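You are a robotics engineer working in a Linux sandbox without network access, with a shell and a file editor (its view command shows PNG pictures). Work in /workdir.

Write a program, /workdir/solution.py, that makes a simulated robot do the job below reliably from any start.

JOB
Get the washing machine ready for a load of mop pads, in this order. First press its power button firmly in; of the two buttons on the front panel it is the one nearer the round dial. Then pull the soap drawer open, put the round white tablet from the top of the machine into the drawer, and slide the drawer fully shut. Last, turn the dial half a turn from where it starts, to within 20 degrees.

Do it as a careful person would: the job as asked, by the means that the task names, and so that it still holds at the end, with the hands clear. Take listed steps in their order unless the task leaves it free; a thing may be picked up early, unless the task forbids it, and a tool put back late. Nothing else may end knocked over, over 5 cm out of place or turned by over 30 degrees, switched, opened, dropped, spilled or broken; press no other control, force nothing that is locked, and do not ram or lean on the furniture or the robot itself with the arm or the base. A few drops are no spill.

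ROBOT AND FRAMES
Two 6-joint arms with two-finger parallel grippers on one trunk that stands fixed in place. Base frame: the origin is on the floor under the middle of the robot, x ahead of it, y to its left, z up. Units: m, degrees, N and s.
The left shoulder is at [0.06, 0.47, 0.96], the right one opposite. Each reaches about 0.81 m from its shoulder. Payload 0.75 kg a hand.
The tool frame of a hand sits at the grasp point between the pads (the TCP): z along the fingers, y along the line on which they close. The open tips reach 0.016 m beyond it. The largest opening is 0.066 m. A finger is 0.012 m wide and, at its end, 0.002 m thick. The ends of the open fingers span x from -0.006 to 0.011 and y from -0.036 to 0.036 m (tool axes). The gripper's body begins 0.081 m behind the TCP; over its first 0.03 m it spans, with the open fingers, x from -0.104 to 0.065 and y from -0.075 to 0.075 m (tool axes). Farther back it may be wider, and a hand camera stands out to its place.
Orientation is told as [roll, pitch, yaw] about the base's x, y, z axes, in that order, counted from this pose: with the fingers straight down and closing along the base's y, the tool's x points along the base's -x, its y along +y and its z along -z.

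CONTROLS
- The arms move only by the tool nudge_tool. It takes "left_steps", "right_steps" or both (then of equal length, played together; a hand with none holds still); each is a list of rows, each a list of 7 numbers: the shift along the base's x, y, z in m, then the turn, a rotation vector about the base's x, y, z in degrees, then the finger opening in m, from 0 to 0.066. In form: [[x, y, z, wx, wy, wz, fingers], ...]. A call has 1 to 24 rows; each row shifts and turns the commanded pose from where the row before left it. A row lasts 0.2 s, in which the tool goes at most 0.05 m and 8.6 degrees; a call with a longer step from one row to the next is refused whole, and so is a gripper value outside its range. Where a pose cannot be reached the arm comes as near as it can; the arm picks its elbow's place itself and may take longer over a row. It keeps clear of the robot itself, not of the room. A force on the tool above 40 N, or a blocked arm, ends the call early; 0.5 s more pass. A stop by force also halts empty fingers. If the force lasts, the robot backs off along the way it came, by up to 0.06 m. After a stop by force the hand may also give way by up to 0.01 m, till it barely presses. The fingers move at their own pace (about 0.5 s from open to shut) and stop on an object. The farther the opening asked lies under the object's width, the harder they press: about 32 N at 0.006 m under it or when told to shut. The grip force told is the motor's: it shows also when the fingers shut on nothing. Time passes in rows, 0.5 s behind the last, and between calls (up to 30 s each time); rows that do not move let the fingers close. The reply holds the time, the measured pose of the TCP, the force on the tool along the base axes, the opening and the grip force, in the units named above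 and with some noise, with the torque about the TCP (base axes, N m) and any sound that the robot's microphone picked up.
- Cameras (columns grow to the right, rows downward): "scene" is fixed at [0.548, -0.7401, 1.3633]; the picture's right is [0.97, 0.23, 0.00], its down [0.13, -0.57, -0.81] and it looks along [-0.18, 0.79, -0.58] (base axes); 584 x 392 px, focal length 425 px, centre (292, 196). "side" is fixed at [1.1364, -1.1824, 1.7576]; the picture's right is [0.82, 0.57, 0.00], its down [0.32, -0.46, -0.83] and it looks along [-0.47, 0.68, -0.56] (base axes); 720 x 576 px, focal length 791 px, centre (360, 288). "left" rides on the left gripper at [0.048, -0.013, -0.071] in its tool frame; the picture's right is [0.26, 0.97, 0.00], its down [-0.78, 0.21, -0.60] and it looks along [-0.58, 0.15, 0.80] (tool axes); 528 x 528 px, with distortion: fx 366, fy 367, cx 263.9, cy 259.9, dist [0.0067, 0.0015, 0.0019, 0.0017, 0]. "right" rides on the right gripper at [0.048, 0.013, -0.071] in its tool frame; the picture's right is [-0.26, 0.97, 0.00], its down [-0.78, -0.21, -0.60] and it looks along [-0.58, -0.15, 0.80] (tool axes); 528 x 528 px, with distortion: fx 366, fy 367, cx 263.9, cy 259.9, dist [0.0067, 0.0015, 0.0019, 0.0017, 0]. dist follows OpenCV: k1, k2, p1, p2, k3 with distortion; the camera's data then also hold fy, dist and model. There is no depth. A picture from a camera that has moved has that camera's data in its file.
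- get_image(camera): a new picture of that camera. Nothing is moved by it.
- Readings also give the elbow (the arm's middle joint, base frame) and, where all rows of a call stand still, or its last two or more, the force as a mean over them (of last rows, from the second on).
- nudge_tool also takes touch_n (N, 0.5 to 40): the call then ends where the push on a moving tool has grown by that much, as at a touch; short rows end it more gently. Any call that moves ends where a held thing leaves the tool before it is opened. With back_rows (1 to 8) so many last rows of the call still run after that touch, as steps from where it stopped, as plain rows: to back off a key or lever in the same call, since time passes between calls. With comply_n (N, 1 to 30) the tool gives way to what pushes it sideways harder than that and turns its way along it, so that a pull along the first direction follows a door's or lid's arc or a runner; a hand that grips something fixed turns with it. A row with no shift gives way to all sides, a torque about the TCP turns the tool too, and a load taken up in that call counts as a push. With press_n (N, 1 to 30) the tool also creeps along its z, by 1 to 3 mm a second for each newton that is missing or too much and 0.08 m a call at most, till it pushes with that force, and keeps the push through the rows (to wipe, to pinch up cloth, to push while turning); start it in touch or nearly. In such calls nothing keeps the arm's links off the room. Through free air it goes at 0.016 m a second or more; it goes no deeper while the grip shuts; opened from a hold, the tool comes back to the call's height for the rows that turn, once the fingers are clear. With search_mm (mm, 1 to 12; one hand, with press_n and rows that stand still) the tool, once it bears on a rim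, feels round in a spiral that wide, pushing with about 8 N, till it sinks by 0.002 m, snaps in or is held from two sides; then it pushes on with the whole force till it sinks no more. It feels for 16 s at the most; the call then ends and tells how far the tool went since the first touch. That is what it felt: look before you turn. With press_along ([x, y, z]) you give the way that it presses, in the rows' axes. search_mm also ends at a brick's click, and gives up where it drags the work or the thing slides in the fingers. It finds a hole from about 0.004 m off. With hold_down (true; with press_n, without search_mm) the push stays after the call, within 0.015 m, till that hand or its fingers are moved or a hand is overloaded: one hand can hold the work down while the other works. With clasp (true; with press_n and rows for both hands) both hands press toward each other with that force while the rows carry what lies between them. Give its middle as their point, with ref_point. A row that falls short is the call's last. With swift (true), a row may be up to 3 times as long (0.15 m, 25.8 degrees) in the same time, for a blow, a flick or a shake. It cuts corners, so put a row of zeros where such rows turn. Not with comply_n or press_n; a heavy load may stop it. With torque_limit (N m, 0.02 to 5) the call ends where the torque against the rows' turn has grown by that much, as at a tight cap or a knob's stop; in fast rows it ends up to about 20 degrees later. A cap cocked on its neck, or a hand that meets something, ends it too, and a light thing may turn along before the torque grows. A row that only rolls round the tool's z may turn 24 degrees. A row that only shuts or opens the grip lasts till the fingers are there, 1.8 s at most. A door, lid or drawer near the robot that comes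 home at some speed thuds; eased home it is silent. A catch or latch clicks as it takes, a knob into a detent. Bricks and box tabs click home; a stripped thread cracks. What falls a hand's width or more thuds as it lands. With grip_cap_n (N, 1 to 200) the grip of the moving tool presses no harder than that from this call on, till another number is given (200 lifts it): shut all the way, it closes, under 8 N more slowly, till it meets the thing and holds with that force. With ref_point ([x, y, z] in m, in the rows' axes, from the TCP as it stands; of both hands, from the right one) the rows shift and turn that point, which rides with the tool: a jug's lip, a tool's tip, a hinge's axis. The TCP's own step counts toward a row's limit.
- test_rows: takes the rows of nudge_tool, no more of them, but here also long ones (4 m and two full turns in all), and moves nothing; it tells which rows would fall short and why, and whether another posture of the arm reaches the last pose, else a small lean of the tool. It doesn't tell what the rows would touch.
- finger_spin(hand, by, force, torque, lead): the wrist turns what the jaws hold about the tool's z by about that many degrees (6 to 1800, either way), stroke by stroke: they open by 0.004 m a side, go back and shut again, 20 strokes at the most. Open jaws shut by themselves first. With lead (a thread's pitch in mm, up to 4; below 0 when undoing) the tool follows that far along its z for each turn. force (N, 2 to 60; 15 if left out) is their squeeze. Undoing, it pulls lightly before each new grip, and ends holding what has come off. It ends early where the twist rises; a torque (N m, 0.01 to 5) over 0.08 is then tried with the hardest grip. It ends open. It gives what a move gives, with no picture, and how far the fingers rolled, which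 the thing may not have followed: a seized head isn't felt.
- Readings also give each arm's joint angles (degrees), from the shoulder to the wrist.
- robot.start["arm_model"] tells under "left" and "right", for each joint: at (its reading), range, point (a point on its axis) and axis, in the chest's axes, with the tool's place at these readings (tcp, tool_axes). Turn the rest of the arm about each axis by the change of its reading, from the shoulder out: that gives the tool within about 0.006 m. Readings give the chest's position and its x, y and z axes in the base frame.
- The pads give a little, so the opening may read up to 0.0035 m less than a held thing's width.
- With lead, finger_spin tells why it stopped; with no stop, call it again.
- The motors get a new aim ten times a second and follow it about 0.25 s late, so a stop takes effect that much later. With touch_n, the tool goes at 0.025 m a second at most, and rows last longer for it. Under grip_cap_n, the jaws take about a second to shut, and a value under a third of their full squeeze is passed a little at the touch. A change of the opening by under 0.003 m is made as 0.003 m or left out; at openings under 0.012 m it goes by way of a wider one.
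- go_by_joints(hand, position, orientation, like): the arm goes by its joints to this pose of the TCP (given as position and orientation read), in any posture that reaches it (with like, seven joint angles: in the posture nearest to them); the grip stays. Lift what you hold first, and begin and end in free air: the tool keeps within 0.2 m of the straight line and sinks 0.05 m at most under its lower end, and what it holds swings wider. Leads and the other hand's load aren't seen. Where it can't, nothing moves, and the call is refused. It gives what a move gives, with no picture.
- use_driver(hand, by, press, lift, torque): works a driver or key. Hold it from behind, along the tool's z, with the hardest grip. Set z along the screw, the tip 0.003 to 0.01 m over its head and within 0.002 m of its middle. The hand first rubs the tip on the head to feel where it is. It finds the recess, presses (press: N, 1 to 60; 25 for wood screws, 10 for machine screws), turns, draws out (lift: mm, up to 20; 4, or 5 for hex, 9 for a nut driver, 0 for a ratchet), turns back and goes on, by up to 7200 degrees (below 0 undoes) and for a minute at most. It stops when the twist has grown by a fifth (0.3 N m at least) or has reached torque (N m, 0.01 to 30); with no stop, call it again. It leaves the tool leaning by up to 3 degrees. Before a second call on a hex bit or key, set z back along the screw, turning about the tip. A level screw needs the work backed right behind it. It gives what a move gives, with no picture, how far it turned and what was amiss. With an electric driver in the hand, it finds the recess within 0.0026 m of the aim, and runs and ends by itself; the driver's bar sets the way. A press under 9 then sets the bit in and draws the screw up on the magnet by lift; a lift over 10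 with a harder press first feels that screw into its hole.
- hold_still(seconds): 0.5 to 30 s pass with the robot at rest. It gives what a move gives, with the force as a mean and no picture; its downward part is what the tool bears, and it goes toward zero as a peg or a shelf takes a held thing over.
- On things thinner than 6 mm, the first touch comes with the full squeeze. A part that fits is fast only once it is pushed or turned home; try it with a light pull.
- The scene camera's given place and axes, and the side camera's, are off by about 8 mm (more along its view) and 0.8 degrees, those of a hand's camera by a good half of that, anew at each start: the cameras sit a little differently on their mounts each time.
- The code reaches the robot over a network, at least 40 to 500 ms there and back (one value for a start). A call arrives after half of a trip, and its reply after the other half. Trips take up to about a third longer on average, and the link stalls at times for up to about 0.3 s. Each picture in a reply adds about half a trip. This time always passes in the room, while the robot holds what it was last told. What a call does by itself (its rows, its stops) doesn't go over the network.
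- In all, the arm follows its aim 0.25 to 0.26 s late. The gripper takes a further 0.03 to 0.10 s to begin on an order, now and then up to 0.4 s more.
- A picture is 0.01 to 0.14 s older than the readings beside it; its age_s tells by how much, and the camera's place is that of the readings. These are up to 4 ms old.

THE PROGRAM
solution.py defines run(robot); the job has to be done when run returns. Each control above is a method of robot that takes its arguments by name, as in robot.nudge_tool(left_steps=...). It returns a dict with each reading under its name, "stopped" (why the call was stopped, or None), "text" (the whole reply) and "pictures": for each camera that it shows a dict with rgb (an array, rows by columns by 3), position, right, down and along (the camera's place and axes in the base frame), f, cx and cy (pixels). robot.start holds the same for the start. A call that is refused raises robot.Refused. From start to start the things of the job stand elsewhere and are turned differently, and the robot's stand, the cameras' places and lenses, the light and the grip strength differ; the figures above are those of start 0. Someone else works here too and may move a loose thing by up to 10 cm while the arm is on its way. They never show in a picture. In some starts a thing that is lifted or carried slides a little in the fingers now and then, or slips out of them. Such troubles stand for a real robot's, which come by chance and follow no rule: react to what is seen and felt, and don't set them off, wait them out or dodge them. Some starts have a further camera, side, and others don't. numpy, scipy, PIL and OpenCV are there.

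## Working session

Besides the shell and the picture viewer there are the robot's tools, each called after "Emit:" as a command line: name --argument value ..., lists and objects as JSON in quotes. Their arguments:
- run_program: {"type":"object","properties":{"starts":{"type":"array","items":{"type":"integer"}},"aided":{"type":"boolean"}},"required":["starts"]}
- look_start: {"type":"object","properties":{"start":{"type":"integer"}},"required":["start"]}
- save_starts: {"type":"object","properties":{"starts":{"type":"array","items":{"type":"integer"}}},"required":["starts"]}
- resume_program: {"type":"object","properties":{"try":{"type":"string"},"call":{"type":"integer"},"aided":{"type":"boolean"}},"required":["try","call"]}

Start 0 reads:
clock: 0.0
left_position: [0.3489, 0.0615, 1.0193]
left_orientation: [0.7, 0.4, -0.1]
left_contact_force: [0.2, -0.8, 0.3]
left_wrist_torque: [0.0, 0.03, 0.02]
left_gripper_width: 0.0659
left_grip_force: 0.0
left_joint angles: [54.8, 30.9, 0.0, 52.9, 0.0, 97.0, 54.6]
left_elbow: [0.1781, 0.3018, 1.187]
right_position: [0.3533, -0.2243, 1.0722]
right_orientation: [-0.4, 0.5, 0.2]
right_contact_force: [-0.1, -0.3, 0.4]
right_wrist_torque: [-0.02, 0.06, -0.01]
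right_gripper_width: 0.0659
right_grip_force: 0.0
right_joint angles: [39.9, 5.0, 0.0, 81.5, 0.0, 94.1, 39.7]
right_elbow: [0.1251, -0.415, 1.254]
chest position: [-0.0001, 0.0, 0.9601]
chest axes: [[1.0, 0.0, 0.0], [0.0, 1.0, 0.0], [0.0, 0.0, 1.0]]
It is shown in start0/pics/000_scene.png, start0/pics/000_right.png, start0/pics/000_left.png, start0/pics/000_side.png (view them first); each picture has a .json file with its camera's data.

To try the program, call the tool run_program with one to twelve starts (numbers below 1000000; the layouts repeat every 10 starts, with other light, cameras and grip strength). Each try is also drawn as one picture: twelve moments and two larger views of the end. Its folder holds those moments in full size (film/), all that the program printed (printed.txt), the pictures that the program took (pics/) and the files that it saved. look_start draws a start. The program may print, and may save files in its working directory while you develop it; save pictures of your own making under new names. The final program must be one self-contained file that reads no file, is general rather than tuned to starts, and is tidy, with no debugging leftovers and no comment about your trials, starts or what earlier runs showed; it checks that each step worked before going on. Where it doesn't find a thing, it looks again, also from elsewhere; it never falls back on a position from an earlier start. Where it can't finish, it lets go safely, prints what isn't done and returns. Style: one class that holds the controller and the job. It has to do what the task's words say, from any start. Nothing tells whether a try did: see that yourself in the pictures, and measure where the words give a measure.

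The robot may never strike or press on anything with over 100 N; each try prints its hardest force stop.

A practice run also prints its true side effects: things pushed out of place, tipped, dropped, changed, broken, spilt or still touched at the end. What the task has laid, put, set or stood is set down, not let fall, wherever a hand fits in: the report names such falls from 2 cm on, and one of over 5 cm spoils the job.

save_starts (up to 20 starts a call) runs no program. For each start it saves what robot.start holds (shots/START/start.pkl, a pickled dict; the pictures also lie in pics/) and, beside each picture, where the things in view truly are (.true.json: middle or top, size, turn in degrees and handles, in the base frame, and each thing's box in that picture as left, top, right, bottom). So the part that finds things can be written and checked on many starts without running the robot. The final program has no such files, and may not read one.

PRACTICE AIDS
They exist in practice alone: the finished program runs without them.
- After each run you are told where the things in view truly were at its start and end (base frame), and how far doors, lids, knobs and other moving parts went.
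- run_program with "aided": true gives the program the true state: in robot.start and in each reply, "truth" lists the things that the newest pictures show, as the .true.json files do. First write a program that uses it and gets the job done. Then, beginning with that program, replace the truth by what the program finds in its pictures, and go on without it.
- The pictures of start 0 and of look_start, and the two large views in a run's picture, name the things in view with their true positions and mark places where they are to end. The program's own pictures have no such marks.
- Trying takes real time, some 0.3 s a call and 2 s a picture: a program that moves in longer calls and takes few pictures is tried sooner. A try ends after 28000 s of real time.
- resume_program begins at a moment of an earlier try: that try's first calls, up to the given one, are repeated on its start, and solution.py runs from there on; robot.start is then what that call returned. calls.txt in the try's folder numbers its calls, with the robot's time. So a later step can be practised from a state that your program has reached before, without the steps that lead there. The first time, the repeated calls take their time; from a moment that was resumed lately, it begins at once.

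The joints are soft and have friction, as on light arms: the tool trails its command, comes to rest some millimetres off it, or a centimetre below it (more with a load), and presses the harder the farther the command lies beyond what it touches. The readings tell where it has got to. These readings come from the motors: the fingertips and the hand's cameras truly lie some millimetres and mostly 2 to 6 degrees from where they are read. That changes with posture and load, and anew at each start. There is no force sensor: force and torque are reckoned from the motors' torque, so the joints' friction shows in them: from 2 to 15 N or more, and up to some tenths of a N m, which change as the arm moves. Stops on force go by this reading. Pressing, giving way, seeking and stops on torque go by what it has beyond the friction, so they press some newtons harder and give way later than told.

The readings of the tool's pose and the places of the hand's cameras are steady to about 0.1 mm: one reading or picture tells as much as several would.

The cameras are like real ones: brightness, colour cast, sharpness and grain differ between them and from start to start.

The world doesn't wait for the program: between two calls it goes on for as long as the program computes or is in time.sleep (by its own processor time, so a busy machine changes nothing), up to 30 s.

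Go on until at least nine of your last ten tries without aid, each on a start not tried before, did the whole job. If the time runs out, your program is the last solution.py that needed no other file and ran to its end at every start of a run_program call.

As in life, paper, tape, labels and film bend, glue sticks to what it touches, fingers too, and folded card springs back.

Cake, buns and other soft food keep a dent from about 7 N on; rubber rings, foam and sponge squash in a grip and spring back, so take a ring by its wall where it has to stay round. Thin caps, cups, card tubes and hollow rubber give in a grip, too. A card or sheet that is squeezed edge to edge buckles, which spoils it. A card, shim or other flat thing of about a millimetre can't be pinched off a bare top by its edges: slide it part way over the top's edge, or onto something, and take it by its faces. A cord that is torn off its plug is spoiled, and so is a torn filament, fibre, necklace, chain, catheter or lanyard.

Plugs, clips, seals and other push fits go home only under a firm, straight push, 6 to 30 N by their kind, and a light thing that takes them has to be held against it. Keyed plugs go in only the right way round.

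```bash
cd /workdir; ls -laR . | head -50; for f in start0/pics/*.json; do echo $f; cat $f; echo; done; nproc; python3 -c "import cv2, scipy, numpy; print(cv2.__version__, scipy.__version__, numpy.__version__)"
```

```text
.:
total 16
drwxr-xr-x  4 agent agent 4096 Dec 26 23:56 .
drwxr-xr-x 22 root  root  4096 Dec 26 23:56 ..
drwxr-xr-x  2 agent agent 4096 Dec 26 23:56 pics
drwxr-xr-x  3 agent agent 4096 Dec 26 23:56 start0

./pics:
total 8
drwxr-xr-x 2 agent agent 4096 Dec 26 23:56 .
drwxr-xr-x 4 agent agent 4096 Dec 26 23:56 ..

./start0:
total 12
drwxr-xr-x 3 agent agent 4096 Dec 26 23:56 .
drwxr-xr-x 4 agent agent 4096 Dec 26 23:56 ..
drwxr-xr-x 2 agent agent 4096 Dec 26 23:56 pics

./start0/pics:
total 1568
drwxr-xr-x 2 agent agent   4096 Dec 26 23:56 .
drwxr-xr-x 3 agent agent   4096 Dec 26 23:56 ..
-rw-r--r-- 1 agent agent    270 Jan  1  1970 000_left.json
-rw-r--r-- 1 agent agent 381139 Jan  1  1970 000_left.png
-rw-r--r-- 1 agent agent    275 Jan  1  1970 000_right.json
-rw-r--r-- 1 agent agent 385265 Jan  1  1970 000_right.png
-rw-r--r-- 1 agent agent    197 Jan  1  1970 000_scene.json
-rw-r--r-- 1 agent agent 298743 Jan  1  1970 000_scene.png
-rw-r--r-- 1 agent agent    197 Jan  1  1970 000_side.json
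-rw-r--r-- 1 agent agent 507893 Jan  1  1970 000_side.png
start0/pics/000_left.json
{"position": [0.3018, 0.0476, 1.0909], "right": [-0.2541, 0.967, 0.0131], "down": [0.7806, 0.197, 0.5932], "along": [0.571, 0.161, -0.805], "f": 366.0, "cx": 263.9, "cy": 259.9, "fy": 367.0, "dist": [0.0067, 0.0015, 0.0019, 0.0017, 0], "model": "radial", "age_s": 0.031}
start0/pics/000_right.json
{"position": [0.3063, -0.211, 1.143], "right": [0.2531, 0.9674, -0.0098], "down": [0.7807, -0.1982, 0.5925], "along": [0.5713, -0.1577, -0.8055], "f": 366.0, "cx": 263.9, "cy": 259.9, "fy": 367.0, "dist": [0.0067, 0.0015, 0.0019, 0.0017, 0], "model": "radial", "age_s": 0.04}
start0/pics/000_scene.json
{"position": [0.548, -0.7401, 1.3633], "right": [0.9742, 0.2259, 0.0], "down": [0.1321, -0.5696, -0.8112], "along": [-0.1833, 0.7903, -0.5847], "f": 424.7, "cx": 292.0, "cy": 196.0, "age_s": 0.082}
start0/pics/000_side.json
{"position": [1.1364, -1.1824, 1.7576], "right": [0.8229, 0.5682, 0.0], "down": [0.3156, -0.457, -0.8316], "along": [-0.4725, 0.6843, -0.5554], "f": 791.3, "cx": 360.0, "cy": 288.0, "age_s": 0.082}
2
4.12.0 1.16.1 2.3.5
```

View /workdir/start0/pics/000_scene.png

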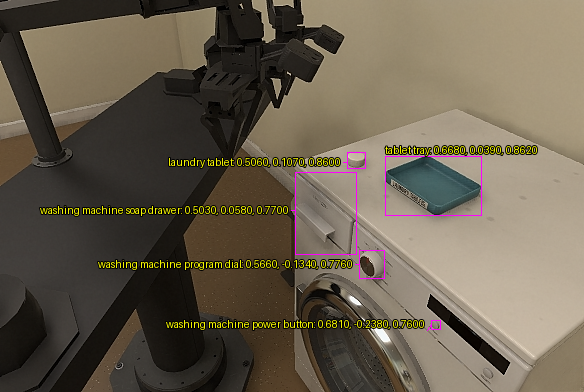

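View /workdir/start0/pics/000_right.png

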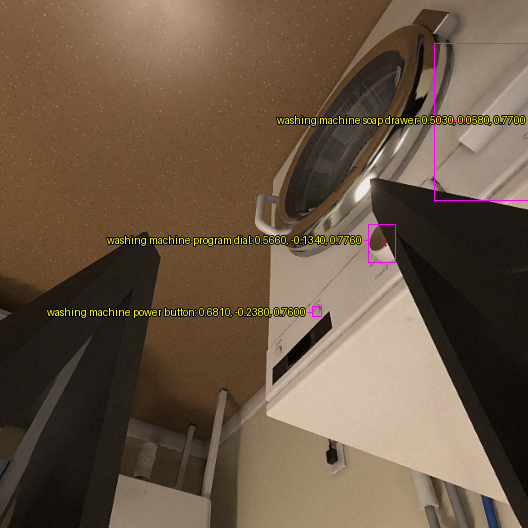

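View /workdir/start0/pics/000_left.png

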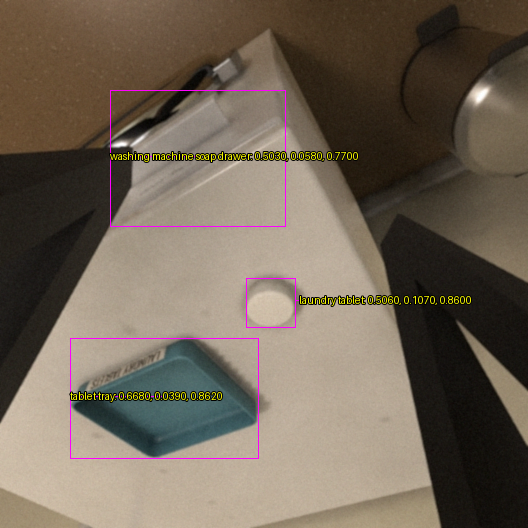

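View /workdir/start0/pics/000_side.png

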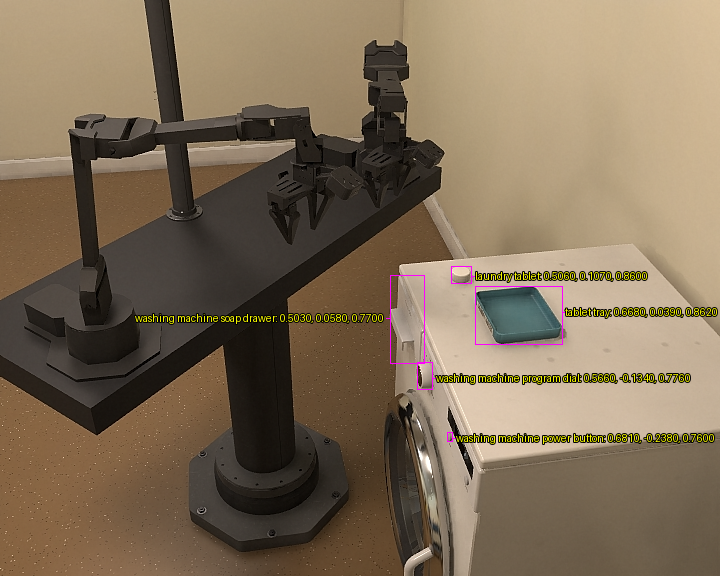

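Emit:
save_starts --starts '[0,1,2,3,4,5,6,7,8,9,10,11,12,13,14,15,16,17,18,19]'

```text
shots/0: start.pkl, pics/000_scene.true.json, pics/000_right.true.json, pics/000_left.true.json, pics/000_side.true.json
shots/1: start.pkl, pics/000_scene.true.json, pics/000_right.true.json, pics/000_left.true.json, pics/000_side.true.json
shots/2: start.pkl, pics/000_scene.true.json, pics/000_right.true.json, pics/000_left.true.json, pics/000_side.true.json
shots/3: start.pkl, pics/000_scene.true.json, pics/000_right.true.json, pics/000_left.true.json, pics/000_side.true.json
shots/4: start.pkl, pics/000_scene.true.json, pics/000_right.true.json, pics/000_left.true.json, pics/000_side.true.json
shots/5: start.pkl, pics/000_scene.true.json, pics/000_right.true.json, pics/000_left.true.json, pics/000_side.true.json
shots/6: start.pkl, pics/000_scene.true.json, pics/000_right.true.json, pics/000_left.true.json, pics/000_side.true.json
shots/7: start.pkl, pics/000_scene.true.json, pics/000_right.true.json, pics/000_left.true.json, pics/000_side.true.json
shots/8: start.pkl, pics/000_scene.true.json, pics/000_right.true.json, pics/000_left.true.json, pics/000_side.true.json
shots/9: start.pkl, pics/000_scene.true.json, pics/000_right.true.json, pics/000_left.true.json, pics/000_side.true.json
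shots/10: start.pkl, pics/000_scene.true.json, pics/000_right.true.json, pics/000_left.true.json, pics/000_side.true.json
shots/11: start.pkl, pics/000_scene.true.json, pics/000_right.true.json, pics/000_left.true.json, pics/000_side.true.json
shots/12: start.pkl, pics/000_scene.true.json, pics/000_right.true.json, pics/000_left.true.json, pics/000_side.true.json
shots/13: start.pkl, pics/000_scene.true.json, pics/000_right.true.json, pics/000_left.true.json, pics/000_side.true.json
shots/14: start.pkl, pics/000_scene.true.json, pics/000_right.true.json, pics/000_left.true.json, pics/000_side.true.json
shots/15: start.pkl, pics/000_scene.true.json, pics/000_right.true.json, pics/000_left.true.json, pics/000_side.true.json
shots/16: start.pkl, pics/000_scene.true.json, pics/000_right.true.json, pics/000_left.true.json, pics/000_side.true.json
shots/17: start.pkl, pics/000_scene.true.json, pics/000_right.true.json, pics/000_left.true.json, pics/000_side.true.json
shots/18: start.pkl, pics/000_scene.true.json, pics/000_right.true.json, pics/000_left.true.json, pics/000_side.true.json
shots/19: start.pkl, pics/000_scene.true.json, pics/000_right.true.json, pics/000_left.true.json, pics/000_side.true.json
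```

```bash
cd /workdir; ls shots/0/pics; cat shots/0/pics/000_scene.true.json; echo; python3 -c "
import pickle, numpy as np
d=pickle.load(open('shots/0/start.pkl','rb'))
for k,v in d.items():
    if k=='pictures':
        for c,p in v.items(): print(c,{a:(b.shape if a=='rgb' else b) for a,b in p.items()})
    else: print(k,':',v)
"
```

```text
000_left.json
000_left.png
000_left.true.json
000_right.json
000_right.png
000_right.true.json
000_scene.json
000_scene.png
000_scene.true.json
000_side.json
000_side.png
000_side.true.json
{"time_s": 0.0, "things": [{"name": "washing machine power button", "centre": [0.681, -0.238, 0.76], "handles": [[0.68, -0.239, 0.76]], "moves": "slides", "axis": [0.71, 0.71, 0.0], "now": -0.0, "shut_open": [0.0, 0.002], "box": [431, 320, 440, 329]}, {"name": "washing machine soap drawer", "centre": [0.503, 0.058, 0.77], "handles": [[0.426, -0.013, 0.751]], "moves": "slides", "axis": [-0.71, -0.71, 0.0], "now": 0.0, "shut_open": [0.0, 0.2], "box": [295, 172, 356, 254]}, {"name": "laundry tablet", "centre": [0.506, 0.107, 0.86], "size": [0.04, 0.04, 0.02], "yaw": 102.0, "tilt": 0, "foot_top_z": [0.85, 0.87], "box": [347, 152, 365, 168]}, {"name": "washing machine program dial", "centre": [0.566, -0.134, 0.776], "handles": [[0.565, -0.135, 0.776]], "moves": "turns", "axis": [0.71, 0.71, 0.0], "pivot": [0.573, -0.127, 0.776], "now": -0.0, "shut_open": [0.0, 315.0], "box": [359, 250, 384, 278]}, {"name": "tablet tray", "centre": [0.668, 0.039, 0.862], "size": [0.13, 0.15, 0.025], "yaw": -135.0, "tilt": 0, "foot_top_z": [0.85, 0.875], "box": [385, 156, 481, 215]}]}
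stopped : None
text : clock: 0.0
left_position: [0.3489, 0.0615, 1.0193]
left_orientation: [0.7, 0.4, -0.1]
left_contact_force: [0.2, -0.8, 0.3]
left_wrist_torque: [0.0, 0.03, 0.02]
left_gripper_width: 0.0659
left_grip_force: 0.0
left_joint angles: [54.8, 30.9, 0.0, 52.9, 0.0, 97.0, 54.6]
left_elbow: [0.1781, 0.3018, 1.187]
right_position: [0.3533, -0.2243, 1.0722]
right_orientation: [-0.4, 0.5, 0.2]
right_contact_force: [-0.1, -0.3, 0.4]
right_wrist_torque: [-0.02, 0.06, -0.01]
right_gripper_width: 0.0659
right_grip_force: 0.0
right_joint angles: [39.9, 5.0, 0.0, 81.5, 0.0, 94.1, 39.7]
right_elbow: [0.1251, -0.415, 1.254]
chest position: [-0.0001, 0.0, 0.9601]
chest axes: [[1.0, 0.0, 0.0], [0.0, 1.0, 0.0], [0.0, 0.0, 1.0]]
clock : 0.0
left_position : [0.3489, 0.0615, 1.0193]
left_orientation : [0.7, 0.4, -0.1]
left_contact_force : [0.2, -0.8, 0.3]
left_wrist_torque : [0.0, 0.03, 0.02]
left_gripper_width : 0.0659
left_grip_force : 0.0
left_joint angles : [54.8, 30.9, 0.0, 52.9, 0.0, 97.0, 54.6]
left_elbow : [0.1781, 0.3018, 1.187]
right_position : [0.3533, -0.2243, 1.0722]
right_orientation : [-0.4, 0.5, 0.2]
right_contact_force : [-0.1, -0.3, 0.4]
right_wrist_torque : [-0.02, 0.06, -0.01]
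right_gripper_width : 0.0659
right_grip_force : 0.0
right_joint angles : [39.9, 5.0, 0.0, 81.5, 0.0, 94.1, 39.7]
right_elbow : [0.1251, -0.415, 1.254]
chest position : [-0.0001, 0.0, 0.9601]
chest axes : [[1.0, 0.0, 0.0], [0.0, 1.0, 0.0], [0.0, 0.0, 1.0]]
scene {'position': array([ 0.548 , -0.7401,  1.3633]), 'right': array([0.9742, 0.2259, 0.    ]), 'down': array([ 0.1321, -0.5696, -0.8112]), 'along': array([-0.1833,  0.7903, -0.5847]), 'f': 424.7, 'cx': 292.0, 'cy': 196.0, 'age_s': 0.082, 'rgb': (392, 584, 3)}
right {'position': array([ 0.3063, -0.211 ,  1.143 ]), 'right': array([ 0.2531,  0.9674, -0.0098]), 'down': array([ 0.7807, -0.1982,  0.5925]), 'along': array([ 0.5713, -0.1577, -0.8055]), 'f': 366.0, 'cx': 263.9, 'cy': 259.9, 'fy': 367.0, 'dist': array([0.0067, 0.0015, 0.0019, 0.0017, 0.    ]), 'model': 'radial', 'age_s': 0.04, 'rgb': (528, 528, 3)}
left {'position': array([0.3018, 0.0476, 1.0909]), 'right': array([-0.2541,  0.967 ,  0.0131]), 'down': array([0.7806, 0.197 , 0.5932]), 'along': array([ 0.571,  0.161, -0.805]), 'f': 366.0, 'cx': 263.9, 'cy': 259.9, 'fy': 367.0, 'dist': array([0.0067, 0.0015, 0.0019, 0.0017, 0.    ]), 'model': 'radial', 'age_s': 0.031, 'rgb': (528, 528, 3)}
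side {'position': array([ 1.1364, -1.1824,  1.7576]), 'right': array([0.8229, 0.5682, 0.    ]), 'down': array([ 0.3156, -0.457 , -0.8316]), 'along': array([-0.4725,  0.6843, -0.5554]), 'f': 791.3, 'cx': 360.0, 'cy': 288.0, 'age_s': 0.082, 'rgb': (576, 720, 3)}
arm_model : {'left': {'at': [54.76, 30.89, 0.0, 52.94, 0.0, 97.02, 54.62], 'range': [[-175.0, 175.0], [-104.0, 70.0], [0.0, 0.0], [2.0, 178.0], [-175.0, 175.0], [-105.0, 126.0], [-175.0, 175.0]], 'point': [[0.06, 0.47, -0.0481], [0.06, 0.47, 0.0], [0.06, 0.47, 0.0], [0.1784, 0.3025, 0.2269], [0.2931, 0.1401, 0.2483], [0.3505, 0.0588, 0.2591], [0.3496, 0.0601, 0.1543]], 'axis': [[0.0, 0.0, -1.0], [0.8167, 0.577, 0.0], [0.0, 0.0, 0.0], [0.8167, 0.577, 0.0], [-0.5737, 0.812, -0.1073], [0.8167, 0.577, 0.0], [0.0086, -0.0122, 0.9999]], 'slides': [False, False, False, False, False, False, False], 'tcp': [0.3488, 0.0613, 0.0593], 'tool_axes': [[-1.0, 0.0017, 0.0078], [0.0018, 0.9999, 0.0122], [-0.0078, 0.0122, -0.9999]]}, 'right': {'at': [39.95, 4.97, 0.0, 81.55, -0.01, 94.14, 39.72], 'range': [[-175.0, 175.0], [-104.0, 70.0], [0.0, 0.0], [2.0, 178.0], [-175.0, 175.0], [-105.0, 126.0], [-175.0, 175.0]], 'point': [[0.06, -0.47, -0.048], [0.06, -0.47, 0.0], [0.06, -0.47, 0.0], [0.1254, -0.4152, 0.2937], [0.2785, -0.287, 0.3058], [0.355, -0.2229, 0.3119], [0.3541, -0.2237, 0.2072]], 'axis': [[0.0, 0.0, 1.0], [-0.6421, 0.7666, 0.0], [0.0, 0.0, 0.0], [-0.6421, 0.7666, 0.0], [0.7652, 0.6409, 0.0607], [-0.6421, 0.7666, -0.0002], [-0.0087, -0.0076, -0.9999]], 'slides': [False, False, False, False, False, False, False], 'tcp': [0.3533, -0.2245, 0.1122], 'tool_axes': [[-1.0, -0.0031, 0.0079], [-0.0031, 1.0, -0.0076], [-0.0079, -0.0076, -0.9999]]}}
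```

```bash
cd /workdir; cat > mont.py <<'E'
import pickle, numpy as np, cv2, sys
def load(s): return pickle.load(open(f'shots/{s}/start.pkl','rb'))
def mont(ims, cols, name, scale=1.0):
    h=max(i.shape[0] for i in ims); w=max(i.shape[1] for i in ims)
    rows=(len(ims)+cols-1)//cols
    M=np.zeros((rows*h,cols*w,3),np.uint8)
    for k,i in enumerate(ims):
        if i.ndim==2: i=np.dstack([i]*3)
        M[(k//cols)*h:(k//cols)*h+i.shape[0],(k%cols)*w:(k%cols)*w+i.shape[1]]=i
    if scale!=1: M=cv2.resize(M,None,fx=scale,fy=scale,interpolation=cv2.INTER_AREA if scale<1 else cv2.INTER_CUBIC)
    cv2.imwrite(name,M[...,::-1])
if __name__=='__main__':
    for cam in ['scene','left','right','side']:
        ims=[]
        for s in range(10):
            d=load(s)
            if cam in d['pictures']:
                i=np.array(d['pictures'][cam]['rgb']).copy()
                cv2.putText(i,str(s),(10,30),0,1,(255,255,0),2)
                ims.append(i)
        mont(ims,3 if cam in('scene','side') else 4,f'pics/m_{cam}.png')
E
python3 mont.py
```

```text
(no output)
```

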